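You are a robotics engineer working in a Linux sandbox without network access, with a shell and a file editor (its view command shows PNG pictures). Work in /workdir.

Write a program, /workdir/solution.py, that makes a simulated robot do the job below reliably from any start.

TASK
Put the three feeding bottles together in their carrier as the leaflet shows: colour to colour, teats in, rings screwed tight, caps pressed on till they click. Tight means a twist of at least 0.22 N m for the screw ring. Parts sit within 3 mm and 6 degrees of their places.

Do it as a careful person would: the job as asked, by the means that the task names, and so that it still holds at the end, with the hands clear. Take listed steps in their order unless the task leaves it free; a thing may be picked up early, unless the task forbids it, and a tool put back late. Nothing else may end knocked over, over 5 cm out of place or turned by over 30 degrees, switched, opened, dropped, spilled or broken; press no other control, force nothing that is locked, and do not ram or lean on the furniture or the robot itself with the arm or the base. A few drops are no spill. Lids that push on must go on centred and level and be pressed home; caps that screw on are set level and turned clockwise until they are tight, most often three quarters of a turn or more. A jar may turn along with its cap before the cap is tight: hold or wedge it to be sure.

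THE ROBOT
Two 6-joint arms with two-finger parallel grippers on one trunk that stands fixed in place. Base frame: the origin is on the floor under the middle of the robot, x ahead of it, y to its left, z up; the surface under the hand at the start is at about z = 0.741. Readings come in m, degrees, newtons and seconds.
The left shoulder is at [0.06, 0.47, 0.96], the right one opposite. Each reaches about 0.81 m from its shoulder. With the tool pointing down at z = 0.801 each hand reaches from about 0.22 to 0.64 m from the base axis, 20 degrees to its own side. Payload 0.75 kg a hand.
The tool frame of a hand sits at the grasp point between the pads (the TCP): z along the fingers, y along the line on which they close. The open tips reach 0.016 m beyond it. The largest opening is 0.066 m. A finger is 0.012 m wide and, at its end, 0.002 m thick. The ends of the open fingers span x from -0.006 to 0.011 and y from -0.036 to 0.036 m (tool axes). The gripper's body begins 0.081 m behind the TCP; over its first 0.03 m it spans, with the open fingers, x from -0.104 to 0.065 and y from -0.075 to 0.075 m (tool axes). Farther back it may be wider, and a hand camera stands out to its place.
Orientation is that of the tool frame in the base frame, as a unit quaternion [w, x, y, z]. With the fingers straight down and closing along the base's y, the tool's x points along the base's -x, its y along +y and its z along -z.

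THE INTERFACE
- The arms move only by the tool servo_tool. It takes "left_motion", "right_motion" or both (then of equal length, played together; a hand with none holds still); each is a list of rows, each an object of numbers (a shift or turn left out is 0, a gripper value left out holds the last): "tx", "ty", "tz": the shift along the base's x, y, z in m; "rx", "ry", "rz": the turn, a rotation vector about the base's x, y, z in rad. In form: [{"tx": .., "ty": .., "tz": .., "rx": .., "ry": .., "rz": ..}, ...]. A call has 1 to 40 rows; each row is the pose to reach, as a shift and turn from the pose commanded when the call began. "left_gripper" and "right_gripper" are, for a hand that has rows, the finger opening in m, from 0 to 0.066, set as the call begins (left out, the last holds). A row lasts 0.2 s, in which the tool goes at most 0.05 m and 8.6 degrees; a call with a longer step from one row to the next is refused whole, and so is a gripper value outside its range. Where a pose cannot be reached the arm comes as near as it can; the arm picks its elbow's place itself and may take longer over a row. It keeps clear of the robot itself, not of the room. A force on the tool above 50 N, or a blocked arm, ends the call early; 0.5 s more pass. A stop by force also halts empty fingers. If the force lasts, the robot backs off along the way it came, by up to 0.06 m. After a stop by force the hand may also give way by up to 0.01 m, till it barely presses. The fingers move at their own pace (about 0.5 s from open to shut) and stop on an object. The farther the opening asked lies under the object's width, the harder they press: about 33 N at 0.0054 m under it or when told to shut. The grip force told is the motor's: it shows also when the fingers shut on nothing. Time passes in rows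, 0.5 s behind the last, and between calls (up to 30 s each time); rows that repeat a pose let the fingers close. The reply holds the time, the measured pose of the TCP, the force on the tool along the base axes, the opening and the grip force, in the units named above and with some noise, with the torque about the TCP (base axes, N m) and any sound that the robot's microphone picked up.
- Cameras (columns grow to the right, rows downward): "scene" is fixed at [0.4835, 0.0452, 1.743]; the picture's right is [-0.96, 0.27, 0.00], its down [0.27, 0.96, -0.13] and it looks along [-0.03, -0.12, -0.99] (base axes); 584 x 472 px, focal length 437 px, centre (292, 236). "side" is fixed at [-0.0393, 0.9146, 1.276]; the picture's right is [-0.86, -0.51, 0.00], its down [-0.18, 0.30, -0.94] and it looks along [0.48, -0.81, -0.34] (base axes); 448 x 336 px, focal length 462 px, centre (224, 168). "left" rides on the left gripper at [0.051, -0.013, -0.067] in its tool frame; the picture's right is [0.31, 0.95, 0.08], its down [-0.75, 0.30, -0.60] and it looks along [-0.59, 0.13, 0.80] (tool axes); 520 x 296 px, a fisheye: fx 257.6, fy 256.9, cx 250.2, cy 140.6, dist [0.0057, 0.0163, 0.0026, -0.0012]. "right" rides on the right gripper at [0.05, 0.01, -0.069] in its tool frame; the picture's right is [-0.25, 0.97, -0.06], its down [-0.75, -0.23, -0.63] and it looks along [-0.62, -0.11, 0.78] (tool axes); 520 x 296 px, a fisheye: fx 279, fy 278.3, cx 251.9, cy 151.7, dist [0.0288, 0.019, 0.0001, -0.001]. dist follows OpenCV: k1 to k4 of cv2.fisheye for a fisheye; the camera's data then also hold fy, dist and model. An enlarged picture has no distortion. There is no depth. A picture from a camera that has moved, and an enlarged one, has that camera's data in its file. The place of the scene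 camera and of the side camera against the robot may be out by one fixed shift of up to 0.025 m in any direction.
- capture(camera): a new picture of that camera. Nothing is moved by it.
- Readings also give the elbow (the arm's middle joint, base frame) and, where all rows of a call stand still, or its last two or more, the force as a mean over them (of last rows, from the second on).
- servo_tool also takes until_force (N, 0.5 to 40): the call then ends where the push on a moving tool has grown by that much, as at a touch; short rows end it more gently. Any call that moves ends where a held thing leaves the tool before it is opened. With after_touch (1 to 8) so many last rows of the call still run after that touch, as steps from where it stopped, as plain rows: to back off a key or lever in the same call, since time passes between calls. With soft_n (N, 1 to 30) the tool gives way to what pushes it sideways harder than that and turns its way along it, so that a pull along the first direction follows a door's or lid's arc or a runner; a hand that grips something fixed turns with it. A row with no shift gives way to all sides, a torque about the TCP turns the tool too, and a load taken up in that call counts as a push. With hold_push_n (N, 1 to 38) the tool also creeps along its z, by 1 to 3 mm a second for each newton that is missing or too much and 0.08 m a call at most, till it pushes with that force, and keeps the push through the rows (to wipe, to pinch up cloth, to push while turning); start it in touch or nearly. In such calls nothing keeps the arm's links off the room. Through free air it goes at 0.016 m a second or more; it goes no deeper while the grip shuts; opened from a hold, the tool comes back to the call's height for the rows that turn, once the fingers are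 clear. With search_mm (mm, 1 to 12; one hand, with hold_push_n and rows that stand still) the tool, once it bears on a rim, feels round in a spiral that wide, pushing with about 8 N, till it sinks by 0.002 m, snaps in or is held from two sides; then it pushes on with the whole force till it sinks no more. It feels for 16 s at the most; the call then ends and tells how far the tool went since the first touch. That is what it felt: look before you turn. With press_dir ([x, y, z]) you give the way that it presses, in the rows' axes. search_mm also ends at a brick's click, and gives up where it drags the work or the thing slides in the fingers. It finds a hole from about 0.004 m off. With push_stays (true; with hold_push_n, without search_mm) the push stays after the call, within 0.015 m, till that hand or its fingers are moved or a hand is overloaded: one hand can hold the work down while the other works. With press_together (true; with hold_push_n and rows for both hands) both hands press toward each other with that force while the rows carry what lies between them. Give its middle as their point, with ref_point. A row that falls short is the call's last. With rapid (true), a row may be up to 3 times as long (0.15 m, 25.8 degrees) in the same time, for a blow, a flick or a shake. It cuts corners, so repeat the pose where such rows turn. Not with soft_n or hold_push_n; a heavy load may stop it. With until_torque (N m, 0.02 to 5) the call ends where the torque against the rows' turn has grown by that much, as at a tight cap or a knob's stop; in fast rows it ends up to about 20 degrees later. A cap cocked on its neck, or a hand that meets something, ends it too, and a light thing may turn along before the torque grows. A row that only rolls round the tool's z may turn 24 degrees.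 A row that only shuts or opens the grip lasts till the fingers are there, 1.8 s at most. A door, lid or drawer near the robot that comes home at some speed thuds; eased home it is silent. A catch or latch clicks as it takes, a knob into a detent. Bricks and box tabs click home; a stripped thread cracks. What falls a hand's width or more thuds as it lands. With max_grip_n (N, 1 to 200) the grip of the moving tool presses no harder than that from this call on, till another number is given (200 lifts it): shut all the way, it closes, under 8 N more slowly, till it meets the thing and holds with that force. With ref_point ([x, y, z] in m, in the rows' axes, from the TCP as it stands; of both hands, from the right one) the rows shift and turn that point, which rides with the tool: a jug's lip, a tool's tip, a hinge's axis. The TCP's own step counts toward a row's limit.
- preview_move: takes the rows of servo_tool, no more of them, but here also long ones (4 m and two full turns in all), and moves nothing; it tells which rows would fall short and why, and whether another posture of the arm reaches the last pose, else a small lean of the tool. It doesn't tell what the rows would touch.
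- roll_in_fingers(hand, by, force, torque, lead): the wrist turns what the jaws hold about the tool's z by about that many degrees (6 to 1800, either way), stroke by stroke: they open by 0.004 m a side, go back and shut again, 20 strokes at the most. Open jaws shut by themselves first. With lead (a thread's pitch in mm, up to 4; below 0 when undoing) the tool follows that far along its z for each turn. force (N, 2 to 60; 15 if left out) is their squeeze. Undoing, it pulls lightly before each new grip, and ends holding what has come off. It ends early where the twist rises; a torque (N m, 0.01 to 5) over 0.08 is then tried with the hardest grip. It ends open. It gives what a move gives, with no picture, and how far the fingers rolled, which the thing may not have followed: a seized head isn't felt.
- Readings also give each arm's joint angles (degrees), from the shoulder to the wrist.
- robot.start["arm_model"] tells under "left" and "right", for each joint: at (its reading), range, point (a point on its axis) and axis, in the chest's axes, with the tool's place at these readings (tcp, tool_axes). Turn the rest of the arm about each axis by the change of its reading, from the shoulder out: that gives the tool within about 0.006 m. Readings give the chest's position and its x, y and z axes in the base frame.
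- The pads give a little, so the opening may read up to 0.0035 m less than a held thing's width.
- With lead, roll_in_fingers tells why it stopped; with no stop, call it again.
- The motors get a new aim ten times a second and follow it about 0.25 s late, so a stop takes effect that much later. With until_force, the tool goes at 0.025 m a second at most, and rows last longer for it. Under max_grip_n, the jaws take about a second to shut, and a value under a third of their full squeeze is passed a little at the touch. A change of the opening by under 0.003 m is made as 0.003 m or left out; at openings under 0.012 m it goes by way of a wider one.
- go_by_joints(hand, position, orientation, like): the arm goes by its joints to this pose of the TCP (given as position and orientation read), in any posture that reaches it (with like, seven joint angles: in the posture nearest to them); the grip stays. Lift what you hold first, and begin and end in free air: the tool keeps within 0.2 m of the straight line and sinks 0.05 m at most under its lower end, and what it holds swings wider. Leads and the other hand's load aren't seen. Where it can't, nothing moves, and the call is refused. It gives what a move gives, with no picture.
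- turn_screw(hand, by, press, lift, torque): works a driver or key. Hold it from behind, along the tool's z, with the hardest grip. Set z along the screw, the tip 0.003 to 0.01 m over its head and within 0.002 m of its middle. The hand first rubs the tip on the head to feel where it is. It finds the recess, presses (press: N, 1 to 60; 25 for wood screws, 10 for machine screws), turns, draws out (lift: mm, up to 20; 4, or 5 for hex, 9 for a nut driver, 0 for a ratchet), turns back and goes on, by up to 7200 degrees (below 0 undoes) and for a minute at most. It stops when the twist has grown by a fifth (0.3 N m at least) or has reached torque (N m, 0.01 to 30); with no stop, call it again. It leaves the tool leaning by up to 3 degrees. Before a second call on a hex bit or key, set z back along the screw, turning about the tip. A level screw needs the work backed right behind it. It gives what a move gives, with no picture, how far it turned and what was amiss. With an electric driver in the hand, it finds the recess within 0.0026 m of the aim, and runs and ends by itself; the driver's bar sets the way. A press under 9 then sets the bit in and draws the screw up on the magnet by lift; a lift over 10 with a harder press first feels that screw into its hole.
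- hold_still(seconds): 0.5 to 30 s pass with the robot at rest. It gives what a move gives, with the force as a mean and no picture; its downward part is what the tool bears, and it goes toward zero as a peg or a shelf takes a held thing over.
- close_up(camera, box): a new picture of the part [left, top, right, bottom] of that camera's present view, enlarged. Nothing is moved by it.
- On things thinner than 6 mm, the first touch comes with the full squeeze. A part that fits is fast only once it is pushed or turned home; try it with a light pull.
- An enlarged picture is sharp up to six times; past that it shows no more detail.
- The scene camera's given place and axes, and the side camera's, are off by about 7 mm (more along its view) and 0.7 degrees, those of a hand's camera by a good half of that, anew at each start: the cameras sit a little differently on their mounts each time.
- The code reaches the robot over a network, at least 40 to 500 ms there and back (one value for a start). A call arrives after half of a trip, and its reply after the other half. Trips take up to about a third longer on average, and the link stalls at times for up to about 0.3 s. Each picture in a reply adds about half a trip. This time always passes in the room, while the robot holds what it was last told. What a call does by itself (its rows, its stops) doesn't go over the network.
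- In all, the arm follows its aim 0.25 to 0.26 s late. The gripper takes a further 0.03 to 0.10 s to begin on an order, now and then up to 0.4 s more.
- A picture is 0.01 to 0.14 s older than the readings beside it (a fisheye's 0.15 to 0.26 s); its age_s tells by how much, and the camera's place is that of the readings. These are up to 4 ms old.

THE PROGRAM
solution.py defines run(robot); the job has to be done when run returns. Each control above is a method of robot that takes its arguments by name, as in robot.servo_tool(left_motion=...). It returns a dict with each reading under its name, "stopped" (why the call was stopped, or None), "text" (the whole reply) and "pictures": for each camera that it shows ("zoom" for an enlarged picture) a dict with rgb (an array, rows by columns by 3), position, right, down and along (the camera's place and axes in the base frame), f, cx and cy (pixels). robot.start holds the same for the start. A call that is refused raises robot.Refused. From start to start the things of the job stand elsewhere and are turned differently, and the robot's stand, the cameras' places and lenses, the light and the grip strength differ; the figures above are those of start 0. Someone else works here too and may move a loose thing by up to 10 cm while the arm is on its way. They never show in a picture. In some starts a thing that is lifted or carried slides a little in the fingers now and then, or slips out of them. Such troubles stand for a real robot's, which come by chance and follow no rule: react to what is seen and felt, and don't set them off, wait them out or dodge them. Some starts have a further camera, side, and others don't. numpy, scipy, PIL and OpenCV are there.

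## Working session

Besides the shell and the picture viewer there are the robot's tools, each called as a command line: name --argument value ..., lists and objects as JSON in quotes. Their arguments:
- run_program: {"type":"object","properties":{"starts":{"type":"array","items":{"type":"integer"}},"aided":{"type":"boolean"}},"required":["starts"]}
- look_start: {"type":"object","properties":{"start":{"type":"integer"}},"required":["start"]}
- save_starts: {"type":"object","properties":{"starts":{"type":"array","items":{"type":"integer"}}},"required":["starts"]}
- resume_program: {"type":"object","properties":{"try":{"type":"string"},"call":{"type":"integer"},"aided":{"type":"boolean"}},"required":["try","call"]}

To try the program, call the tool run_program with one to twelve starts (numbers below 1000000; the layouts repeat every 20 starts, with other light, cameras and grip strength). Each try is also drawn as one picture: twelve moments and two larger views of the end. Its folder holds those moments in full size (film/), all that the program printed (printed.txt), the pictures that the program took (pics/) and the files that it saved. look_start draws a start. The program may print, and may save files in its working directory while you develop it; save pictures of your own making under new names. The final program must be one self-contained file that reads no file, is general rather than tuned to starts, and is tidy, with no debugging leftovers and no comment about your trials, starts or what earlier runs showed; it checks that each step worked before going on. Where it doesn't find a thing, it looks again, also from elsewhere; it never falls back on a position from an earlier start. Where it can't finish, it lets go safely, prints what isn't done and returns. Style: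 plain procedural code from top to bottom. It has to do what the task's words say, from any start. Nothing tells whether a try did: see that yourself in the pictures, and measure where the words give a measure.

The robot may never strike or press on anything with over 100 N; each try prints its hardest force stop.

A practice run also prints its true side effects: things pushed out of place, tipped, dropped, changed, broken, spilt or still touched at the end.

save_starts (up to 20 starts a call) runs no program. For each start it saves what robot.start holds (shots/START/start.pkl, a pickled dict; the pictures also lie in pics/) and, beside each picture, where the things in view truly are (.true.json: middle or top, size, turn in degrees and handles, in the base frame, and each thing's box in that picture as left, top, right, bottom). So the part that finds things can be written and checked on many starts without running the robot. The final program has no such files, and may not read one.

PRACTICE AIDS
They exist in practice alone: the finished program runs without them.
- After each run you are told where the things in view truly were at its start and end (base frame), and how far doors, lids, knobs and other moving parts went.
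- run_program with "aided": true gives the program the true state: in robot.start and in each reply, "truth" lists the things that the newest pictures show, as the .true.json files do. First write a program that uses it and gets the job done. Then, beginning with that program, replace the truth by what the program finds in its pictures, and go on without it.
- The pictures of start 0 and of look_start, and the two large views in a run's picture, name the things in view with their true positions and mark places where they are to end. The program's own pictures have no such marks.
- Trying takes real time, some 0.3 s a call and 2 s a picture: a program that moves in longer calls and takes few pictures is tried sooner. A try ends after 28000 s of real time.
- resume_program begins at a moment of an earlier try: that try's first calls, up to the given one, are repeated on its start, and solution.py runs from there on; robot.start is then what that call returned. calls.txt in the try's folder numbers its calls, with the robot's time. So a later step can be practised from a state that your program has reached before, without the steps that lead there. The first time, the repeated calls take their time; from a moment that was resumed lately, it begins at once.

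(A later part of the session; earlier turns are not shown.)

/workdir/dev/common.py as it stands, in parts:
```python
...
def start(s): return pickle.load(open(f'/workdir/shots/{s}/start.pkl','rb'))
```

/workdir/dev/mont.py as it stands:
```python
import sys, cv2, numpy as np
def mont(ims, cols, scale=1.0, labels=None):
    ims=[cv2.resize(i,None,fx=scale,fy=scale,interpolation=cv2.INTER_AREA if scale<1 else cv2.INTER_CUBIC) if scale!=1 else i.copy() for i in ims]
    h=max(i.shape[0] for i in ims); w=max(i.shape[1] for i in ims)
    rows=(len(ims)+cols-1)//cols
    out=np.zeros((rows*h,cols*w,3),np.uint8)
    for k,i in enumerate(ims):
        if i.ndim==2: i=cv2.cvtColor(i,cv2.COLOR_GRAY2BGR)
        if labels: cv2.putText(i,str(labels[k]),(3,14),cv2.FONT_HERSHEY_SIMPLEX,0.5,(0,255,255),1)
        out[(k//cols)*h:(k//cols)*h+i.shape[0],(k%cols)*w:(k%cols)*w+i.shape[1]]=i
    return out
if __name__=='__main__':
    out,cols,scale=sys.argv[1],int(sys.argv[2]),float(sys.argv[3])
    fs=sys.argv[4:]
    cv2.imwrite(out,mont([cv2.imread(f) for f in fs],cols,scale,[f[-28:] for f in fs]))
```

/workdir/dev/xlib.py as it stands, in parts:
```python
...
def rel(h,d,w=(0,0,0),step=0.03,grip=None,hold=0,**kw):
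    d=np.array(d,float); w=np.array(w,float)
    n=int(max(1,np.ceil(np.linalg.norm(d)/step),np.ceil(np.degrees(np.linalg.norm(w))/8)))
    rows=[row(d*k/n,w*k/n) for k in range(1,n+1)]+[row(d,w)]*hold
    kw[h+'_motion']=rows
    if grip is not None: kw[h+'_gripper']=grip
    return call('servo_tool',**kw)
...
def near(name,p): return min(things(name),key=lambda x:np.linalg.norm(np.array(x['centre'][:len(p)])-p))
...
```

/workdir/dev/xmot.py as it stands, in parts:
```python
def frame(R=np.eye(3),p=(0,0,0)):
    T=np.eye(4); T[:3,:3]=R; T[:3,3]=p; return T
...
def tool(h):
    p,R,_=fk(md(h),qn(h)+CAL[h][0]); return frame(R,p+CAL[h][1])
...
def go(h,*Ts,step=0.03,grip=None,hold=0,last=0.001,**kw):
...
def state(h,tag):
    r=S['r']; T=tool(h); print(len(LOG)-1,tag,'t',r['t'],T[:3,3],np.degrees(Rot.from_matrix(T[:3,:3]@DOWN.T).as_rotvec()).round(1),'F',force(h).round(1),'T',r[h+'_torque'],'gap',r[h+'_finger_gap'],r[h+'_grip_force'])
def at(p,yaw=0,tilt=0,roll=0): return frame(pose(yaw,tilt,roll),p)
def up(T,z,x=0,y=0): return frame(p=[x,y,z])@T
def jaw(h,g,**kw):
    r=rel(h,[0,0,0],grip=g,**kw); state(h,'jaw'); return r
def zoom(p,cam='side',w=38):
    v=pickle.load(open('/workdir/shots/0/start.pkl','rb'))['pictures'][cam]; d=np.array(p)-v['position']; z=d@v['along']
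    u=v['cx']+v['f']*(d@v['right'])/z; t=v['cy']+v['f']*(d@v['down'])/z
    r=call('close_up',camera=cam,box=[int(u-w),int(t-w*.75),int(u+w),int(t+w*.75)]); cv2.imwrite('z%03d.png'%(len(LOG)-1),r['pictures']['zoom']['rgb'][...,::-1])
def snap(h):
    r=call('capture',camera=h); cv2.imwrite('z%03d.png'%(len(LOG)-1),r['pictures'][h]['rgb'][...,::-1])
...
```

```bash
cd /workdir; R=$(ls -d runs/* | tail -1); echo $R; grep -v '^ *$' $R/printed.txt; tail -1 $R/calls.txt
```

```text
runs/014_start0
1 jaw t 179.3 [ 0.338  -0.1134  0.8493] [  -3.1    0.1 -109.9] F [0.9 1.3 2.5] T [-0.12, 0.06, 0.02] gap 0.0617 0.1
2 right t 187.8 [ 0.3373 -0.1144  0.8578] err [ 0.3  0.6 -0.2] [-2.   0.7 -0.3] F [ 1.9  2.4 -1.9] T [-0.02, 0.08, -0.07] gap 0.0617 0.1
3 right t 189.5 [ 0.3349 -0.1156  0.8491] err [-2.1 -0.6 -1.9] [-0.3  0.4  0.5] F [ 5.   7.2 -1.6] T [-0.1, 0.04, 0.02] gap 0.0617 0.1
4 jaw t 191.2 [ 0.3351 -0.1157  0.8493] [  0.3   0.1 100.5] F [ 4.9  6.7 -0.3] T [-0.07, 0.16, -0.05] gap 0.0465 33.6
       [(' ring', [0.335, -0.116, 0.844], -9.0, 2), ('ottle', [0.336, -0.115, 0.796], -89.0, 2), ('rrier', [0.336, -0.04, 0.758], 90.0, 0)]
5 turn t 193.3 [ 0.3379 -0.1125  0.8472] [-0.6 -1.8 70.1] F [-2.9 -3.6 15.4] T [-0.24, 0.52, 0.0] gap 0.0462 31.7
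       [(' ring', [0.338, -0.113, 0.843], -37.0, 0), ('ottle', [0.338, -0.114, 0.795], -90.0, 0), ('rrier', [0.337, -0.04, 0.758], 90.0, 0)]
6 turn t 195.4 [ 0.3382 -0.1128  0.8465] [-1.8 -2.1 40.1] F [-4.5 -6.1 15. ] T [0.29, 0.34, -0.01] gap 0.0462 31.6
       [(' ring', [0.338, -0.114, 0.843], -67.0, 0), ('ottle', [0.338, -0.114, 0.795], -90.0, 0), ('rrier', [0.337, -0.04, 0.758], 90.0, 0)]
7 turn t 197.5 [ 0.3388 -0.113   0.8462] [-2.5 -1.8 10.2] F [-5.2 -7.1 16.3] T [0.26, 0.19, 0.01] gap 0.0462 31.5
       [(' ring', [0.338, -0.114, 0.843], -97.0, 0), ('ottle', [0.338, -0.114, 0.795], -90.0, 0), ('rrier', [0.337, -0.04, 0.758], 90.0, 0)]
8 turn t 198.9 [ 0.3388 -0.1131  0.8463] [-2.5 -1.9  2.4] F [-5.  -7.3 16.6] T [0.26, 0.17, 0.01] gap 0.0462 31.8
       [(' ring', [0.338, -0.113, 0.843], -104.0, 0), ('ottle', [0.338, -0.114, 0.795], -90.0, 0), ('rrier', [0.337, -0.04, 0.758], 90.0, 0)]
9 turn t 200.4 [ 0.3389 -0.1129  0.8462] [-3.  -1.8 -5.6] F [-5.4 -6.9 16.3] T [0.28, 0.11, 0.05] gap 0.0462 31.9
       [(' ring', [0.338, -0.113, 0.843], -112.0, 1), ('ottle', [0.338, -0.114, 0.795], -90.0, 1), ('rrier', [0.337, -0.04, 0.758], 90.0, 0)]
10 turn t 201.8 [ 0.3389 -0.1129  0.8463] [ -3.2  -1.9 -13.6] F [-5.6 -6.7 16.2] T [0.31, 0.14, 0.01] gap 0.0462 31.8
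       [(' ring', [0.338, -0.113, 0.843], -120.0, 1), ('ottle', [0.338, -0.114, 0.795], -90.0, 1), ('rrier', [0.337, -0.04, 0.758], 90.0, 0)]
11 turn t 203.2 [ 0.3389 -0.1129  0.8462] [ -3.6  -1.8 -21.1] F [-5.3 -7.  16.2] T [0.26, 0.04, 0.03] gap 0.0462 32.6
       [(' ring', [0.338, -0.113, 0.843], -128.0, 1), ('ottle', [0.338, -0.114, 0.795], -90.0, 1), ('rrier', [0.337, -0.04, 0.758], 90.0, 0)]
12 turn t 204.7 [ 0.339  -0.113   0.8461] [ -3.6  -1.7 -29.3] F [-4.7 -6.2 16.3] T [0.03, 0.11, 0.03] gap 0.0462 32.4
       [(' ring', [0.338, -0.113, 0.843], -136.0, 1), ('ottle', [0.338, -0.114, 0.795], -90.0, 1), ('rrier', [0.337, -0.04, 0.758], 90.0, 0)]
13 turn t 206.2 [ 0.3391 -0.1129  0.8461] [ -3.9  -1.4 -37.5] F [-4.3 -5.7 16.8] T [-0.18, 0.18, 0.06] gap 0.0462 32.0
       [(' ring', [0.338, -0.113, 0.843], -144.0, 1), ('ottle', [0.338, -0.114, 0.795], -90.0, 1), ('rrier', [0.337, -0.04, 0.758], 90.0, 0)]
14 turn t 207.7 [ 0.3388 -0.1131  0.8462] [ -4.1  -1.7 -44.9] F [-3.2 -4.9 15.2] T [-0.02, 0.1, 0.1] gap 0.0462 31.6
       [(' ring', [0.338, -0.113, 0.843], -152.0, 1), ('ottle', [0.338, -0.114, 0.795], -90.0, 1), ('rrier', [0.337, -0.04, 0.758], 90.0, 0)]
15 turn t 209.1 [ 0.3392 -0.1131  0.8461] [ -4.3  -1.3 -52.7] F [-4.9 -7.2 17.4] T [-0.13, 0.14, 0.13] gap 0.0462 31.6
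       [(' ring', [0.338, -0.113, 0.843], -160.0, 1), ('ottle', [0.338, -0.114, 0.795], -90.0, 1), ('rrier', [0.337, -0.04, 0.758], 90.0, 0)]
16 turn t 210.6 [ 0.339  -0.1133  0.846 ] [ -4.4  -1.3 -60.3] F [-4.8 -7.1 16. ] T [0.14, -0.15, 0.24] gap 0.0462 32.1
       [(' ring', [0.338, -0.113, 0.843], -167.0, 1), ('ottle', [0.338, -0.114, 0.795], -91.0, 1), ('rrier', [0.337, -0.04, 0.758], 90.0, 0)]
17 turn t 212.0 [ 0.339  -0.1135  0.8458] [ -4.4  -1.3 -68. ] F [-5.  -7.5 17.3] T [0.09, -0.14, 0.28] gap 0.0462 31.6
       [(' ring', [0.338, -0.113, 0.843], -175.0, 1), ('ottle', [0.338, -0.114, 0.795], -91.0, 1), ('rrier', [0.337, -0.04, 0.758], 90.0, 0)]
18 turn t 213.4 [ 0.3384 -0.1145  0.8453] [ -4.8  -1.  -73.5] F [-5.4 -8.7 15.9] T [0.16, -0.13, 0.7] gap 0.0462 31.1
       [(' ring', [0.337, -0.114, 0.843], -179.0, 1), ('ottle', [0.337, -0.114, 0.795], -92.0, 1), ('rrier', [0.337, -0.04, 0.758], 90.0, 0)]
19 hold t 215.3 [ 0.3384 -0.1147  0.8452] [ -4.7  -1.  -73.7] F [-5.5 -9.1 15.7] T [0.22, -0.17, 0.62] gap 0.0462 31.8
20 hold t 217.1 [ 0.3384 -0.1149  0.8452] [ -4.8  -1.  -74. ] F [-5.5 -9.7 16.5] T [0.28, -0.08, 0.54] gap 0.0462 31.4
t: 217.1
left_position: [0.2229, 0.2977, 1.0136]
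left_orientation: [0.033, 0.027, 0.999, 0.009]
left_wrist_force: [2.5, -4.3, 1.3]
left_mean force: [3.09, -3.83, 1.09]
left_torque: [-0.06, -0.08, -0.01]
left_finger_gap: 0.0297
left_grip_force: 0.0
left_joint angles: [49.6, -23.6, 0.0, 122.4, -3.6, 79.6, 47.0]
left_elbow: [0.0178, 0.52, 1.259]
right_position: [0.3366, -0.1118, 0.8447]
right_orientation: [0.007, 0.621, 0.784, -0.027]
right_wrist_force: [-5.6, -9.5, 15.7]
right_mean force: [-5.49, 
21 jaw t 218.3 [ 0.3371 -0.1159  0.8354] [ -6.   -1.  -77.7] F [-2.6 -4.   4.8] T [-0.12, 0.04, 0.02] gap 0.062 0.1
       [(' ring', [0.337, -0.115, 0.842], -178.0, 0), ('ottle', [0.337, -0.115, 0.795], -92.0, 0), ('rrier', [0.337, -0.04, 0.758], 90.0, 0)]
22 right t 220.6 [ 0.3398 -0.1111  0.9015] err [2.7 4.8 6.1] [ 0.9 -0.5 -0.3] F [ 0.4  0.4 -3.7] T [0.07, -0.13, 0.03] gap 0.062 0.2
       [(' ring', [0.337, -0.115, 0.842], -178.0, 0), ('ottle', [0.337, -0.115, 0.795], -92.0, 0), ('rrier', [0.337, -0.04, 0.758], 90.0, 0)]
113 220.9 s close_up
```

```bash
cd /workdir; cat > dev/e8.py <<'EOF'
s=0.229/0.24
def gp(p,yaw,tilt,g=(0.002,0,0.009)): return at(p,yaw,tilt)@frame(p=-np.array(g))
def down(h,T,zs=(0.04,0.015,0),**kw):
    for z in zs: go(h,up(T,z),step=0.007,**kw)
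def short(b):
    print('      ',[(n[-5:],x['centre'],x['tilt'],x['foot_top_z']) for n in('teat cap','screw ring','feeding bottle') for x in[near(n,b)]])
def main(robot):
    h='right'; b=np.array([0.337,-0.115])
    T=gp([0.459,-0.381,0.745+0.012],-20,0,(0,0,0.009))
    go(h,up(tool(h),0.02),up(T,0.14),grip=0.066); down(h,T,(0.05,0.02,0)); snap(h)
    jaw(h,0.0); short(T[:2,3])
    T2=gp([b[0],b[1],0.853+0.012],60,0,(0,0,0.009))
    go(h,up(T,0.16),up(T2,0.06),step=0.03); T=T2; snap(h)
    down(h,T,(0.03,0.012,0.004)); snap(h); short(b); zoom(T[:3,3])
    for f in(4,8,12,16,20,25,30):
        r=rel(h,[0,0,0],hold=6,hold_push_n=f); state(h,'push %d'%f); short(b)
        if f==4: zoom(T[:3,3])
        if 'click' in r['text']: print({k:v for k,v in r.items() if not k.startswith(('left','right','truth','text','chest'))}); break
    snap(h); zoom(T[:3,3])
    rel(h,[0,0,0],hold=6,hold_push_n=1); state(h,'ease'); short(b)
    for k in range(3): rel(h,[0,0,0.01],step=0.003,hold=2); state(h,'pull'); short(b)
    print('\n'*30+' '*2000)
EOF
cat dev/kin.py dev/xlib.py dev/xmot.py dev/e8.py > solution.py
```

```text
(no output)
```

resume_program --try "014_start0" --call 112 --aided true

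```text
start 0: the program ran to its end; ended at 273 s after 27 calls; force stops 0; side effects: feed cap pink is still touched; picture: runs/015_start0/film.png
truly, at the start (base frame, m): bottle carrier middle [0.491, -0.104, 0.758], turned 100.0 degrees; feeding bottle middle [0.442, 0.231, 0.791], turned -113.0 degrees; bottle teat middle [0.444, 0.133, 0.765], turned -44.0 degrees; feeding bottle middle [0.611, 0.227, 0.791], turned 16.0 degrees; bottle teat middle [0.539, 0.132, 0.765], turned -121.0 degrees; feeding bottle middle [0.531, 0.218, 0.791], turned -9.0 degrees; bottle teat middle [0.61, 0.152, 0.765], turned 26.0 degrees; screw ring middle [0.416, -0.263, 0.755], turned 132.0 degrees; teat cap middle [0.459, -0.381, 0.763], turned 7.0 degrees; screw ring middle [0.577, -0.342, 0.755], turned -103.0 degrees; teat cap middle [0.565, -0.402, 0.763], turned 146.0 degrees; screw ring middle [0.485, -0.295, 0.755], turned 117.0 degrees; teat cap middle [0.391, -0.347, 0.763], turned 66.0 degrees; ring drying tray middle [0.488, -0.348, 0.747], turned -107.0 degrees; bottle drying tray middle [0.524, 0.169, 0.747], turned -87.0 degrees; leaflet middle [0.794, -0.117, 0.874], turned -92.0 degrees
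truly, at the end (base frame, m): bottle carrier middle [0.334, -0.046, 0.758], turned 89.0 degrees; feeding bottle middle [0.332, -0.121, 0.808], turned -91.0 degrees; bottle teat middle [0.332, -0.12, 0.869], turned -57.0 degrees; feeding bottle middle [0.612, 0.226, 0.791], turned 16.0 degrees; bottle teat middle [0.541, 0.13, 0.765], turned -120.0 degrees; feeding bottle middle [0.532, 0.217, 0.791], turned -9.0 degrees; bottle teat middle [0.612, 0.151, 0.765], turned 27.0 degrees; screw ring middle [0.332, -0.121, 0.856], turned -177.0 degrees; teat cap middle [0.333, -0.12, 0.878], turned 86.0 degrees; screw ring middle [0.577, -0.342, 0.755], turned -103.0 degrees; teat cap middle [0.565, -0.402, 0.763], turned 146.0 degrees; screw ring middle [0.485, -0.295, 0.755], turned 117.0 degrees; teat cap middle [0.391, -0.347, 0.763], turned 66.0 degrees; ring drying tray middle [0.488, -0.348, 0.747], turned -107.0 degrees; bottle drying tray middle [0.526, 0.167, 0.747], turned -86.0 degrees
2] gap 0.0459 33.3
       [('t cap', [0.333, -0.12, 0.869], 0, [0.85, 0.887]), (' ring', [0.332, -0.12, 0.846], 0, [0.836, 0.857]), ('ottle', [0.332, -0.12, 0.799], 0, [0.752, 0.845])]
27 pull t 272.8 [ 0.3334 -0.1196  0.881 ] [-0.3  2.  60. ] F [ 0.3  0.7 -4.8] T [0.19, -0.1, -0.01] gap 0.0459 33.0
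       [('t cap', [0.333, -0.12, 0.878], 0, [0.86, 0.897]), (' ring', [0.332, -0.121, 0.856], 0, [0.845, 0.866]), ('ottle', [0.332, -0.121, 0.808], 0, [0.762, 0.855])]
```

```bash
cd /workdir; R=$(ls -d runs/* | tail -1); echo $R; grep -v '^ *$' $R/printed.txt; python3 dev/mont.py v/a.png 4 0.9 $R/z*.png
```

```text
runs/015_start0
1 right t 224.5 [ 0.4583 -0.3788  0.908 ] err [-0.7  2.2  2. ] [1.3 1.9 0.1] F [-3.7 -0.8  0.2] T [-0.11, 0.12, 0.0] gap 0.066 0.2
2 right t 228.5 [ 0.4565 -0.3809  0.8159] err [-2.5  0.1 -0.1] [-0.2  0.   0.1] F [ 1.8 -0.4  2.3] T [0.04, 0.17, -0.03] gap 0.066 0.0
3 right t 230.8 [ 0.4578 -0.3821  0.7842] err [-1.2 -1.1 -1.8] [0.1 0.4 0.2] F [-0.1  0.3  1.9] T [-0.09, 0.16, 0.03] gap 0.066 0.0
4 right t 232.6 [ 0.4582 -0.381   0.7672] err [-0.8 -0.   1.2] [-0.1  0.1 -0.2] F [-0.2  0.2  2.4] T [0.04, 0.16, -0.03] gap 0.066 0.1
6 jaw t 234.9 [ 0.4592 -0.3806  0.7672] [ -0.1  -0.1 -20.2] F [1.8 0.  7. ] T [0.24, 0.25, -0.02] gap 0.0413 32.1
       [('t cap', [0.459, -0.381, 0.763], 0, [0.745, 0.781]), (' ring', [0.485, -0.295, 0.755], 0, [0.745, 0.765]), ('ottle', [0.337, -0.115, 0.795], 0, [0.749, 0.841])]
7 right t 240.1 [ 0.3449 -0.1154  0.9357] err [ 7.9 -0.4  1.7] [ 1.4  1.3 -0.1] F [-4.7 -5.5 -1.7] T [0.12, -0.03, -0.04] gap 0.0413 31.8
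9 right t 242.9 [ 0.3375 -0.115   0.9047] err [0.5 0.  0.7] [-0.3 -0.1  0.1] F [1.8 2.1 1.4] T [-0.07, 0.14, -0.01] gap 0.0413 31.9
10 right t 244.8 [ 0.336  -0.1151  0.8836] err [-1.  -0.1 -2.4] [-0.6  0.3  0.1] F [0.2 1.4 2.4] T [-0.16, 0.05, 0.03] gap 0.0455 33.2
11 right t 246.3 [ 0.3369 -0.1157  0.8759] err [-0.1 -0.7 -2.1] [ 0.3  0.1 -0.3] F [0.9 1.4 1.7] T [-0.16, 0.02, 0.01] gap 0.0459 32.8
       [('t cap', [0.337, -0.116, 0.872], 0, [0.853, 0.89]), (' ring', [0.337, -0.115, 0.842], 0, [0.832, 0.852]), ('ottle', [0.337, -0.115, 0.795], 0, [0.749, 0.841])]
14 push 4 t 249.6 [ 0.3375 -0.1149  0.8699] [ 0.7 -0.7 59.8] F [0.  0.1 5.2] T [0.0, -0.05, -0.02] gap 0.0459 32.2
       [('t cap', [0.337, -0.115, 0.866], 1, [0.847, 0.884]), (' ring', [0.337, -0.115, 0.842], 0, [0.832, 0.852]), ('ottle', [0.337, -0.115, 0.795], 0, [0.749, 0.841])]
16 push 8 t 252.2 [ 0.3375 -0.1149  0.8697] [ 0.7 -0.7 59.8] F [-1.7 -1.9  9.6] T [-0.07, 0.04, 0.01] gap 0.0459 33.4
       [('t cap', [0.337, -0.115, 0.866], 1, [0.847, 0.884]), (' ring', [0.337, -0.115, 0.842], 0, [0.832, 0.852]), ('ottle', [0.337, -0.115, 0.795], 0, [0.749, 0.841])]
   >> ['heard: snap']
17 push 12 t 254.4 [ 0.3379 -0.1142  0.8687] [ 0.7 -0.7 59.8] F [-2.2 -2.4 13.1] T [-0.28, 0.16, -0.04] gap 0.0459 33.2
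       [('t cap', [0.338, -0.114, 0.865], 0, [0.846, 0.883]), (' ring', [0.338, -0.114, 0.842], 0, [0.832, 0.852]), ('ottle', [0.338, -0.114, 0.795], 0, [0.749, 0.841])]
18 push 16 t 256.7 [ 0.3382 -0.1137  0.8686] [ 0.7 -0.8 59.8] F [-2.9 -2.9 17.2] T [-0.27, 0.14, 0.01] gap 0.0459 33.1
       [('t cap', [0.338, -0.114, 0.865], 0, [0.847, 0.883]), (' ring', [0.338, -0.114, 0.842], 0, [0.832, 0.852]), ('ottle', [0.338, -0.114, 0.795], 0, [0.749, 0.841])]
19 push 20 t 258.9 [ 0.3386 -0.1135  0.8685] [ 0.8 -0.9 59.8] F [-4.3 -4.5 21.4] T [-0.21, 0.18, 0.03] gap 0.0459 32.7
       [('t cap', [0.338, -0.114, 0.865], 0, [0.846, 0.883]), (' ring', [0.338, -0.114, 0.842], 0, [0.832, 0.852]), ('ottle', [0.338, -0.114, 0.795], 0, [0.748, 0.841])]
20 push 25 t 261.1 [ 0.3396 -0.1122  0.8689] [ 0.9 -1.4 60. ] F [-4.7 -5.2 26.1] T [-0.28, 0.23, 0.04] gap 0.0459 33.4
       [('t cap', [0.339, -0.112, 0.865], 1, [0.846, 0.884]), (' ring', [0.339, -0.113, 0.843], 1, [0.832, 0.854]), ('ottle', [0.338, -0.113, 0.795], 1, [0.748, 0.842])]
21 push 30 t 263.4 [ 0.3411 -0.1091  0.869 ] [ 1.4 -2.4 60.1] F [-5.2 -5.4 29.2] T [-0.28, 0.24, 0.09] gap 0.0459 32.9
       [('t cap', [0.341, -0.109, 0.866], 4, [0.846, 0.886]), (' ring', [0.34, -0.11, 0.844], 4, [0.831, 0.856]), ('ottle', [0.338, -0.113, 0.796], 3, [0.748, 0.845])]
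24 ease t 266.6 [ 0.3366 -0.115   0.8678] [ 0.6 -0.2 60.1] F [-1.1 -0.7  7. ] T [0.13, -0.06, 0.04] gap 0.0459 33.1
       [('t cap', [0.336, -0.116, 0.865], 0, [0.847, 0.883]), (' ring', [0.336, -0.116, 0.842], 0, [0.832, 0.852]), ('ottle', [0.336, -0.116, 0.795], 0, [0.749, 0.841])]
25 pull t 268.6 [ 0.3341 -0.1185  0.8685] [ 0.  1. 60.] F [-1.  -0.6 -2.7] T [0.22, -0.15, 0.0] gap 0.0459 32.8
       [('t cap', [0.333, -0.119, 0.866], 0, [0.847, 0.884]), (' ring', [0.333, -0.119, 0.843], 0, [0.833, 0.853]), ('ottle', [0.333, -0.119, 0.796], 0, [0.749, 0.842])]
26 pull t 270.8 [ 0.3334 -0.1193  0.8719] [-0.3  1.9 60. ] F [ 0.3  1.6 -5. ] T [0.25, -0.13, -0.02] gap 0.0459 33.3
       [('t cap', [0.333, -0.12, 0.869], 0, [0.85, 0.887]), (' ring', [0.332, -0.12, 0.846], 0, [0.836, 0.857]), ('ottle', [0.332, -0.12, 0.799], 0, [0.752, 0.845])]
27 pull t 272.8 [ 0.3334 -0.1196  0.881 ] [-0.3  2.  60. ] F [ 0.3  0.7 -4.8] T [0.19, -0.1, -0.01] gap 0.0459 33.0
       [('t cap', [0.333, -0.12, 0.878], 0, [0.86, 0.897]), (' ring', [0.332, -0.121, 0.856], 0, [0.845, 0.866]), ('ottle', [0.332, -0.121, 0.808], 0, [0.762, 0.855])]
```

View /workdir/v/a.png

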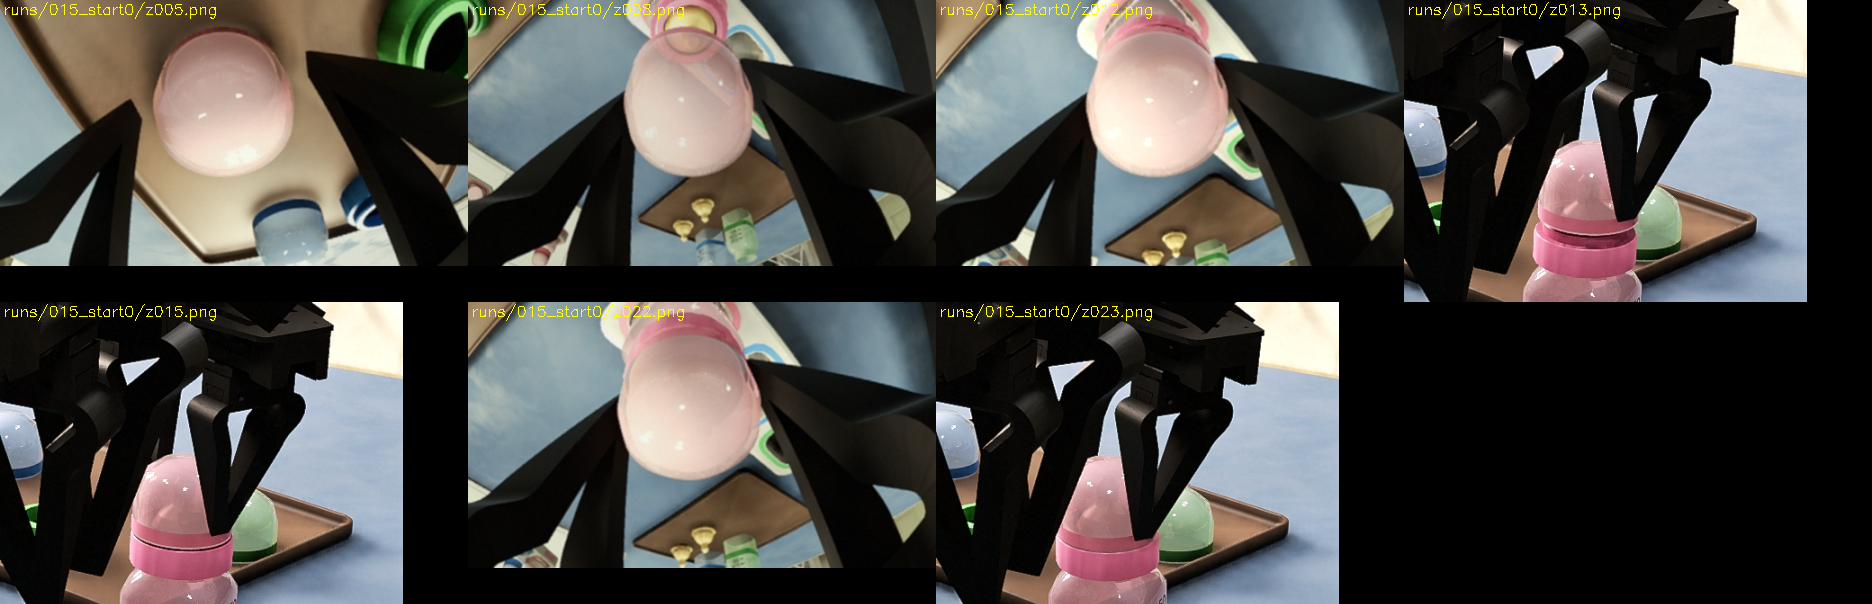

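```bash
cd /workdir; cat dev/vis0.py dev/vis1.py dev/common.py; python3 - <<'EOF'
import pickle
L=pickle.load(open('runs/015_start0/log.pkl','rb'))
print({k:v for k,v in L[17][2].items() if k not in('text','truth') and not k.startswith('left')})
st=pickle.load(open('shots/0/start.pkl','rb'))
print(st['arm_model']['right']); print({k:{a:b for a,b in v.items() if a!='rgb'} for k,v in st['pictures'].items()})
EOF
```

```text
import numpy as np, cv2
from scipy.spatial.transform import Rotation as Rot
def frame(R=np.eye(3),p=(0,0,0)):
    T=np.eye(4); T[:3,:3]=R; T[:3,3]=p; return T
def rotz(a): return Rot.from_rotvec([0,0,a]).as_matrix()
inv=np.linalg.inv
def apply(T,P): return P@T[:3,:3].T+T[:3,3]
def view(pic):
    v=dict(pic)
    v['T']=frame(Rot.from_matrix(np.array([pic['right'],pic['down'],pic['along']]).T).as_matrix(),pic['position'])
    v['lab']=cv2.cvtColor(pic['rgb'].astype(np.float32)/255,cv2.COLOR_RGB2Lab)
    return v
def pixels(v,C):
    x,y,z=np.moveaxis(C,-1,0)
    if v.get('model')=='fisheye':
        r=np.hypot(x,y)+1e-12; a=np.arctan2(r,z); k=v['dist']; a2=np.minimum(a*a,2.5)
        g=a*(1+a2*(k[0]+a2*(k[1]+a2*(k[2]+a2*k[3]))))/r
    else: g=1/np.maximum(z,1e-4)
    return np.stack([v['cx']+v['f']*g*x,v['cy']+v.get('fy',v['f'])*g*y],-1)-0.5
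def project(v,P): return pixels(v,apply(inv(v['T']),P))
def sample(img,uv):
    uv=np.asarray(uv,np.float32); sh=uv.shape[:-1]
    u=uv.reshape(sh[0],-1,2)
    return cv2.remap(img,u,None,cv2.INTER_LINEAR,borderMode=cv2.BORDER_REPLICATE).reshape(sh+img.shape[2:])
def ortho(v,T,w,h,res):
    X,Y=np.meshgrid(np.arange(-w,w,res),np.arange(h,-h,-res))
    return sample(v['rgb'],project(v,apply(T,np.stack([X,Y,0*X],-1))))

def loop(a,z,n=2,m=48):
    t=(np.arange(m)+.5)*2*np.pi/m; c,s=np.cos(t),np.sin(t)
    r=a/(abs(c)**n+abs(s)**n)**(1/n)
    return np.stack([r*c,r*s,0*t+z],-1)
def rrect(a,b,r,z):
    P=[]
    for k,(sx,sy) in enumerate(((1,1),(-1,1),(-1,-1),(1,-1))):
        t=np.linspace(0,np.pi/2,5)+k*np.pi/2
        P+=list(np.stack([sx*(a-r)+r*np.cos(t),sy*(b-r)+r*np.sin(t),0*t+z],-1))
    Q=[]
    for k in range(20):
        n=1 if k%5<4 else (30 if k%10==4 else 8)
        Q+=list(np.linspace(P[k],P[(k+1)%20],n,endpoint=False))
    return np.array(Q)
def mesh(loops,marks):
    """edges: A,B ends, N1,N2 the normals of the faces beside, mark >0 for drawn edges"""
    V=np.array(loops)/1000; W=np.roll(V,-1,1)
    N=np.cross(W[1:]-V[:-1],V[1:]-W[:-1]); N/=np.linalg.norm(N,axis=-1,keepdims=True)
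    up=np.zeros_like(V[:1]); up[...,2]=1
    F=np.concatenate([-up,N,up])
    f=lambda *a:np.concatenate([x.reshape(-1,3) for x in a])
    return dict(A=f(V,V[:-1]),B=f(W,V[1:]),N1=f(F[:-1],N),N2=f(F[1:],np.roll(N,1,1)),mark=np.r_[np.repeat(marks,V.shape[1]),np.zeros(N.shape[0]*N.shape[1],int)])
def lathe(prof):
    rows=[];marks=[]
    for k,p in enumerate(prof):
        if k:
            q=prof[k-1]; n=int(max(1,round(abs(p[1]-q[1])/3.5)))
            for u in np.arange(1,n)/n: rows.append(np.array(q[:3])*(1-u)+np.array(p[:3])*u); marks.append(0)
        rows.append(np.array(p[:3],float)); marks.append(p[3])
    m=mesh([loop(*r) for r in rows],marks); m['prof']=np.array(rows); return m
def join(ms): return {k:np.concatenate([m[k] for m in ms]) for k in('A','B','N1','N2','mark')}
def decal(L,mark):
    V=L/1000; up=np.tile([0,0,1.],(len(V),1)); return dict(A=V,B=np.roll(V,-1,0),N1=up,N2=up,mark=np.full(len(V),mark))
def carrier_model(p=(78,33.5,28.8,4.5,120,43,15,2)):
    ms=[mesh([rrect(p[4]-d,p[5]-d,p[6]-d,z) for d,z in((0,0),(0,11),(0,22),(0,36-p[7]),(p[7],36))],[0]*5)]
    for k in(-1,0,1):
        ms+=[decal(loop(p[1],36,p[3])+[k*p[0],0,0],2+k),decal(loop(p[2],36,p[3])+[k*p[0],0,0],5+k)]
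    return join(ms)
def hidden(P,eye,m):
    pr=m['prof']; top=np.argmax(pr[:,1])+1; pr=pr[:top]
    d=eye-P; d/=np.linalg.norm(d,axis=1)[:,None]
    X=(P[:,None]+d[:,None]*np.linspace(0.002,0.06,24)[None,:,None])*1000
    a=np.interp(X[...,2],pr[:,1],pr[:,0],0,0); n=np.interp(X[...,2],pr[:,1],pr[:,2])
    return ((abs(X[...,0])**n+abs(X[...,1])**n)**(1/n)<a-0.7).any(1)
def contour(v,m,Tco):
    eye=inv(Tco)[:3,3]; P=(m['A']+m['B'])/2; d=eye-P
    f1=(d*m['N1']).sum(1)>0; f2=(d*m['N2']).sum(1)>0
    sil=f1!=f2; k=np.flatnonzero(sil|((m['mark']>0)&f1&f2))
    if 'prof' in m: k=k[~hidden(P[k],eye,m)]
    a,b=pixels(v,apply(Tco,m['A'][k])),pixels(v,apply(Tco,m['B'][k]))
    t=(b-a)*np.where(f2[k],1,-1)[:,None]; ln=np.linalg.norm(t,axis=1)+1e-9
    uv=pixels(v,apply(Tco,P[k])); H,W=v['rgb'].shape[:2]
    ok=(uv[:,0]>3)&(uv[:,1]>3)&(uv[:,0]<W-4)&(uv[:,1]<H-4)&(ln>0.3*np.median(ln))
    if 'mask' in v: ok&=sample(v['mask'],uv)==0
    nrm=np.stack([-t[:,1],t[:,0]],-1)/ln[:,None]
    return dict(k=k[ok],P=P[k][ok],uv=uv[ok],n=nrm[ok],g=np.where(sil,0,m['mark'])[k][ok],seen=ok.mean())
def field(v,sig):
    key=('f',sig)
    if key not in v:
        im=cv2.GaussianBlur(v['lab']*np.float32([1,1.5,1.5]),(0,0),0.8)
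        gx,gy=cv2.Sobel(im,-1,1,0)/8,cv2.Sobel(im,-1,0,1)/8
        xx,yy,xy=(gx*gx).sum(2),(gy*gy).sum(2),(gx*gy).sum(2)
        e=xx+yy; den=cv2.dilate(e,np.ones((3,3)))+6
        v[key]=cv2.GaussianBlur(np.dstack([(xx-yy)/den,2*xy/den]),(0,0),sig)
    return v[key]
def shift_search(v,m,Tco,rng,sig=1.0):
    c=contour(v,m,Tco); g=np.arange(-rng,rng+.1,sig); D=np.stack(np.meshgrid(g,g),-1).reshape(-1,2)
    f=sample(field(v,sig),c['uv'][None]+D[:,None]); n=c['n']
    sc=(f[...,0]*(n[:,0]**2-n[:,1]**2)+f[...,1]*2*n[:,0]*n[:,1]).mean(1)
    d=D[sc.argmax()]
    C=apply(Tco,c['P']); J=np.stack([(pixels(v,C+np.cross(e*1e-4,C))-c['uv']).ravel()/1e-4 for e in np.eye(3)],-1)
    w=np.linalg.solve(J.T@J+np.eye(3)*1e4,J.T@np.tile(d,len(C)))
    return frame(Rot.from_rotvec(w).as_matrix())@Tco,sc.max()
def edges(v,c,rng):
    s=np.arange(-rng-1,rng+1.01,0.5); n=c['n']; t=np.stack([n[:,1],-n[:,0]],-1)
    uv=c['uv'][:,None]+n[:,None]*s[None,:,None]
    pr=sum(sample(v['lab'],uv+t[:,None]*o) for o in(-1,0,1))/3*np.float32([1,1.5,1.5])
    g=(pr[:,4:]+pr[:,3:-1]-pr[:,1:-3]-pr[:,:-4])/3; s=s[2:-2]
    mag=np.linalg.norm(g,axis=-1)
    pk=(mag[:,1:-1]>=mag[:,2:])&(mag[:,1:-1]>mag[:,:-2])
    sc=np.where(pk,np.sqrt(mag[:,1:-1])*np.exp(-0.5*(s[1:-1]/(0.6*rng))**2),0); j=sc.argmax(1)+1; i=np.arange(len(j))
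    a,b,d=mag[i,j-1],mag[i,j],mag[i,j+1]
    return s[j]+0.25*(a-d)/np.minimum(a-2*b+d,-1e-6)*(sc.max(1)>0),(sc.max(1)>0)*b*b/(b*b+9)
def twist(x): return frame(Rot.from_rotvec(x[3:]).as_matrix(),x[:3])
def untwist(T): return np.r_[T[:3,3],Rot.from_matrix(T[:3,:3]).as_rotvec()]
def refine(v,m,Tco,sig,ranges=(6,4,3,2,2),T0=None):
    T0=Tco if T0 is None else T0; Pi=np.diag(1/np.array(sig)**2)
    for rng in ranges:
        c=contour(v,m,Tco); d,w=edges(v,c,rng)
        J=np.stack([((pixels(v,apply(Tco@twist(e*1e-5),c['P']))-c['uv'])*c['n']).sum(1)/1e-5 for e in np.eye(6)],-1)
        x=np.zeros(6); x0=untwist(inv(Tco)@T0)
        for sc in(rng,rng/2,rng/3,rng/4,rng/4):
            W=w/(1+((d-J@x)/sc)**2)**2
            H=J.T@(J*W[:,None]); x=np.linalg.solve(H+Pi,J.T@(W*d)+Pi@x0)
        Tco=Tco@twist(x)
    c['res']=d-J@x; c['w']=w
    return Tco,H,W.mean(),c
def draw(v,cs,k=2,box=None):
    im=cv2.resize(v['rgb'][...,::-1],None,fx=k,fy=k,interpolation=cv2.INTER_CUBIC)
    for c in cs:
        for p in c['uv']: cv2.circle(im,tuple(np.round(((p+.5)*k-.5)*16).astype(int)),16,(0,0,255),-1,cv2.LINE_AA,4)
    return im
from vis0 import *
HUE=dict(pink=-5,green=138,blue=262,yellow=82)
def hv(c): a=np.radians(HUE[c]); return np.array([0,np.cos(a),np.sin(a)])
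LIGHT=np.array([1.,0,0])
SH=dict(
 carrier=dict(pitch=78,ro=33.5,ri=28.8,n=4.5,a=120,b=43,r=15,bev=2),
 teat=dict(rs=15,rf=19.7,z0=6.9,z1=9.2,rd=15.6,r2=14.2,r3=10.5,rn=5.3,zn=28,rb=6.2,r4=5,rt=2.5),
 ring=dict(ro=25.2,zb=14,rc=21.6,rt=20.6,ri=16.4),
 cap=dict(r0=24.6,zb=7,r1=24.4,r2=23,r3=19,r4=14,r5=7),
 bottle=dict(a=26,n=4.5,b0=25,b1=33,zs=68,a2=24.5,a3=21.5,zn=84,rn=19.8,ri=16.7,ab=24))
def build(kind,p):
    g=type('P',(),p)
    if kind=='carrier': return carrier_model((g.pitch,g.ro,g.ri,g.n,g.a,g.b,g.r,g.bev))
    M=lambda rows:dict(mesh([loop(*r[:3]) for r in rows],[r[3] for r in rows]),prof=np.array(rows,float)[:,:3])
    if kind=='teat': return M([(g.rs,0,2,0),(g.rs+1,g.z0-.1,2,0),(g.rf,g.z0,2,0),(g.rf,g.z1,2,0),(g.rd,g.z1+.1,2,0),(g.rd,13.5,2,0),(g.r2,19,2,0),(g.r3,24,2,0),((g.r3+g.rn)/2,12+g.zn/2,2,0),(g.rn,g.zn,2,0),(g.rn,31,2,0),(g.rn,34,2,0),(g.rb,37,2,0),(g.r4,40.5,2,0),(g.rt,42,2,0)])
    if kind=='ring': return M([(g.ro,0,2,0),(g.ro,3.5,2,0),(g.ro,7,2,0),(g.ro,10.5,2,0),(g.ro,g.zb,2,0),(g.ro-1.2,g.zb+1,2,0),(g.rc,g.zb+1.1,2,0),(g.rc,20,2,0),(g.rt,21,2,0),(g.ri,20.99,2,1)])
    if kind=='cap': return M([(g.r0,0,2,0),(g.r0,3.5,2,0),(g.r0,g.zb,2,1),(g.r1,11,2,0),(g.r1,15,2,0),(g.r1-.2,19,2,0),(g.r2,24,2,0),(g.r3,30.5,2,0),(g.r4,35,2,0),(g.r5,37.6,2,0),(2,38,2,0)])
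    if kind=='bottle':
        zs=[3,9,15,20]; zt=[40,47,54,61]
        return M([(g.ab,0,g.n,0)]+[(g.a,z,g.n,0) for z in zs]+[(g.a,g.b0,g.n,3),(g.a,g.b1,g.n,4)]+[(g.a,z,g.n,0) for z in zt]+[(g.a,g.zs,g.n,0),(g.a2,76,3.5,0),(g.a3,81,2.4,0),(g.rn,g.zn,2,0),(g.rn,88,2,0),(g.rn,92.5,2,0),(g.rn,97,2,1),(g.ri,96.99,2,2)])
def polar(kind,col):
    """colour step, per edge group, going outward (downward on a wall)"""
    W=np.zeros((8,3))
    if kind=='carrier':
        W[0]=-LIGHT*0.3
        for k,c in enumerate(col): W[1+k]=-hv(c)*1.5; W[4+k]=hv(c)*1.5
    if kind=='teat': W[0]=-hv('yellow')-0.6*LIGHT
    if kind=='ring': W[0]=-hv(col)*1.5; W[1]=LIGHT
    if kind=='cap': W[0]=-hv(col)-LIGHT*.7; W[1]=hv(col)-LIGHT*.7
    if kind=='bottle': W[0]=-hv(col)-LIGHT*.7; W[1]=-LIGHT; W[2]=LIGHT; W[3]=-hv(col)*1.5; W[4]=hv(col)*1.5
    return W
def contour(v,m,Tco,others=()):
    eye=inv(Tco)[:3,3]; P=(m['A']+m['B'])/2; d=eye-P
    f1=(d*m['N1']).sum(1)>0; f2=(d*m['N2']).sum(1)>0
    sil=f1!=f2; k=np.flatnonzero(sil|((m['mark']>0)&f1&f2))
    if 'prof' in m: k=k[~hidden(P[k],eye,m)]
    a,b=pixels(v,apply(Tco,m['A'][k])),pixels(v,apply(Tco,m['B'][k]))
    t=(b-a); ln=np.linalg.norm(t,axis=1)+1e-9
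    uv=pixels(v,apply(Tco,P[k])); H,W=v['rgb'].shape[:2]
    ok=(uv[:,0]>3)&(uv[:,1]>3)&(uv[:,0]<W-4)&(uv[:,1]<H-4)&(ln>0.3*np.median(ln))
    if 'mask' in v: ok&=sample(v['mask'],uv)==0
    for mo,To in others:
        X=inv(To)@Tco; Q=apply(X,P[k]); e=inv(To)[:3,3]; dd=e-Q; dd/=np.linalg.norm(dd,axis=1)[:,None]
        t0=np.maximum(((np.array([0,0,mo['prof'][:,1].max()/2000])-Q)*dd).sum(1)-0.03,0)
        ok&=~hidden(Q+dd*t0[:,None],e,mo)
    nrm=np.stack([-t[:,1],t[:,0]],-1)/ln[:,None]*np.where(f2[k],1,-1)[:,None]
    return dict(k=k[ok],P=P[k][ok],uv=uv[ok],n=nrm[ok],g=np.where(sil,0,m['mark'])[k][ok],seen=ok.mean())
def edges(v,c,pol,rng):
    s=np.arange(-rng-1,rng+1.01,0.5); n=c['n']; t=np.stack([n[:,1],-n[:,0]],-1)
    uv=c['uv'][:,None]+n[:,None]*s[None,:,None]
    pr=(sum(sample(v['lab'],uv+t[:,None]*o) for o in(-1,0,1))/3*pol[c['g']][:,None]).sum(-1)
    mag=np.maximum((pr[:,4:]+pr[:,3:-1]-pr[:,1:-3]-pr[:,:-4])/3,0); s=s[2:-2]
    pk=(mag[:,1:-1]>=mag[:,2:])&(mag[:,1:-1]>mag[:,:-2])
    sc=np.where(pk,np.sqrt(mag[:,1:-1])*np.exp(-0.5*(s[1:-1]/(0.6*rng))**2),0); j=sc.argmax(1)+1; i=np.arange(len(j))
    a,b,d=mag[i,j-1],mag[i,j],mag[i,j+1]
    return s[j]+0.25*(a-d)/np.minimum(a-2*b+d,-1e-6)*(sc.max(1)>0),(sc.max(1)>0)*b*b/(b*b+9)
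import json,pickle,glob
import numpy as np
def truth(s):
    t={}
    for f in sorted(glob.glob(f'/workdir/shots/{s}/pics/*.true.json')):
        for x in json.load(open(f))['things']:
            if 'size' in x: t[(x['name'],tuple(x['centre']))]=x
    return list(t.values())
def start(s): return pickle.load(open(f'/workdir/shots/{s}/start.pkl','rb'))
{'stopped': None, 't': 254.4, 'right_position': [0.3361, -0.1112, 0.8686], 'right_orientation': [0.016, -0.477, 0.879, 0.012], 'right_wrist_force': [-2.3, -2.6, 13.4], 'right_mean force': [-2.23, -2.4, 13.07], 'right_torque': [-0.28, 0.16, -0.04], 'right_finger_gap': 0.0459, 'right_grip_force': 33.2, 'right_joint angles': [52.2, 24.7, 0.0, 93.0, 0.6, 60.1, -5.1], 'right_elbow': [0.17, -0.3278, 1.2079], "right joints allow a turn about the tool's z of": [180.0, -170.0], 'chest position': [-0.0002, 0.0, 0.96], 'chest axes': [[1.0, 0.0, 0.0002], [0.0, 1.0, 0.0], [-0.0002, 0.0, 1.0]], 'heard': 'snap', 'pictures': {}}
{'at': [26.87, 12.27, 0.0, 88.41, 0.03, 80.4, 26.65], 'range': [[-175.0, 175.0], [-104.0, 70.0], [0.0, 0.0], [2.0, 178.0], [-175.0, 175.0], [-105.0, 126.0], [-175.0, 175.0]], 'point': [[0.06, -0.47, -0.048], [0.06, -0.47, 0.0], [0.06, -0.47, 0.0], [0.1688, -0.4149, 0.2805], [0.3441, -0.3261, 0.2434], [0.4317, -0.2817, 0.2249], [0.43, -0.2825, 0.1202]], 'axis': [[0.0, 0.0, 1.0], [-0.4519, 0.8921, 0.0], [0.0, 0.0, 0.0], [-0.4519, 0.8921, 0.0], [0.8766, 0.4441, -0.1853], [-0.4518, 0.8921, 0.0006], [-0.017, -0.008, -0.9998]], 'slides': [False, False, False, False, False, False, False], 'tcp': [0.4284, -0.2833, 0.0252], 'tool_axes': [[-0.9999, -0.0029, 0.0163], [-0.003, 1.0, -0.0079], [-0.0162, -0.008, -0.9998]]}
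{'scene': {'position': array([0.4835, 0.0452, 1.743 ]), 'right': array([-0.9632,  0.2688,  0.    ]), 'down': array([ 0.2666,  0.9554, -0.1269]), 'along': array([-0.0341, -0.1222, -0.9919]), 'f': 437.2, 'cx': 292.0, 'cy': 236.0, 'age_s': 0.034}, 'right': {'position': array([ 0.3815, -0.2733,  1.0546]), 'right': array([0.2461, 0.9681, 0.047 ]), 'down': array([ 0.7549, -0.2218,  0.6171]), 'along': array([ 0.6079, -0.1163, -0.7855]), 'f': 279.0, 'cx': 251.9, 'cy': 151.7, 'fy': 278.3, 'dist': array([ 0.0288,  0.019 ,  0.0001, -0.001 ]), 'model': 'fisheye', 'age_s': 0.219}, 'left': {'position': array([0.2303, 0.0497, 1.1127]), 'right': array([-0.3083,  0.9493, -0.0604]), 'down': array([0.7534, 0.2825, 0.5938]), 'along': array([ 0.5807,  0.1375, -0.8024]), 'f': 257.6, 'cx': 250.2, 'cy': 140.6, 'fy': 256.9, 'dist': array([ 0.0057,  0.0163,  0.0026, -0.0012]), 'model': 'fisheye', 'age_s': 0.217}, 'side': {'position': array([-0.0393,  0.9146,  1.276 ]), 'right': array([-0.86  , -0.5102,  0.    ]), 'down': array([-0.1756,  0.296 , -0.9389]), 'along': array([ 0.479 , -0.8075, -0.3442]), 'f': 461.6, 'cx': 224.0, 'cy': 168.0, 'age_s': 0.032}}
```

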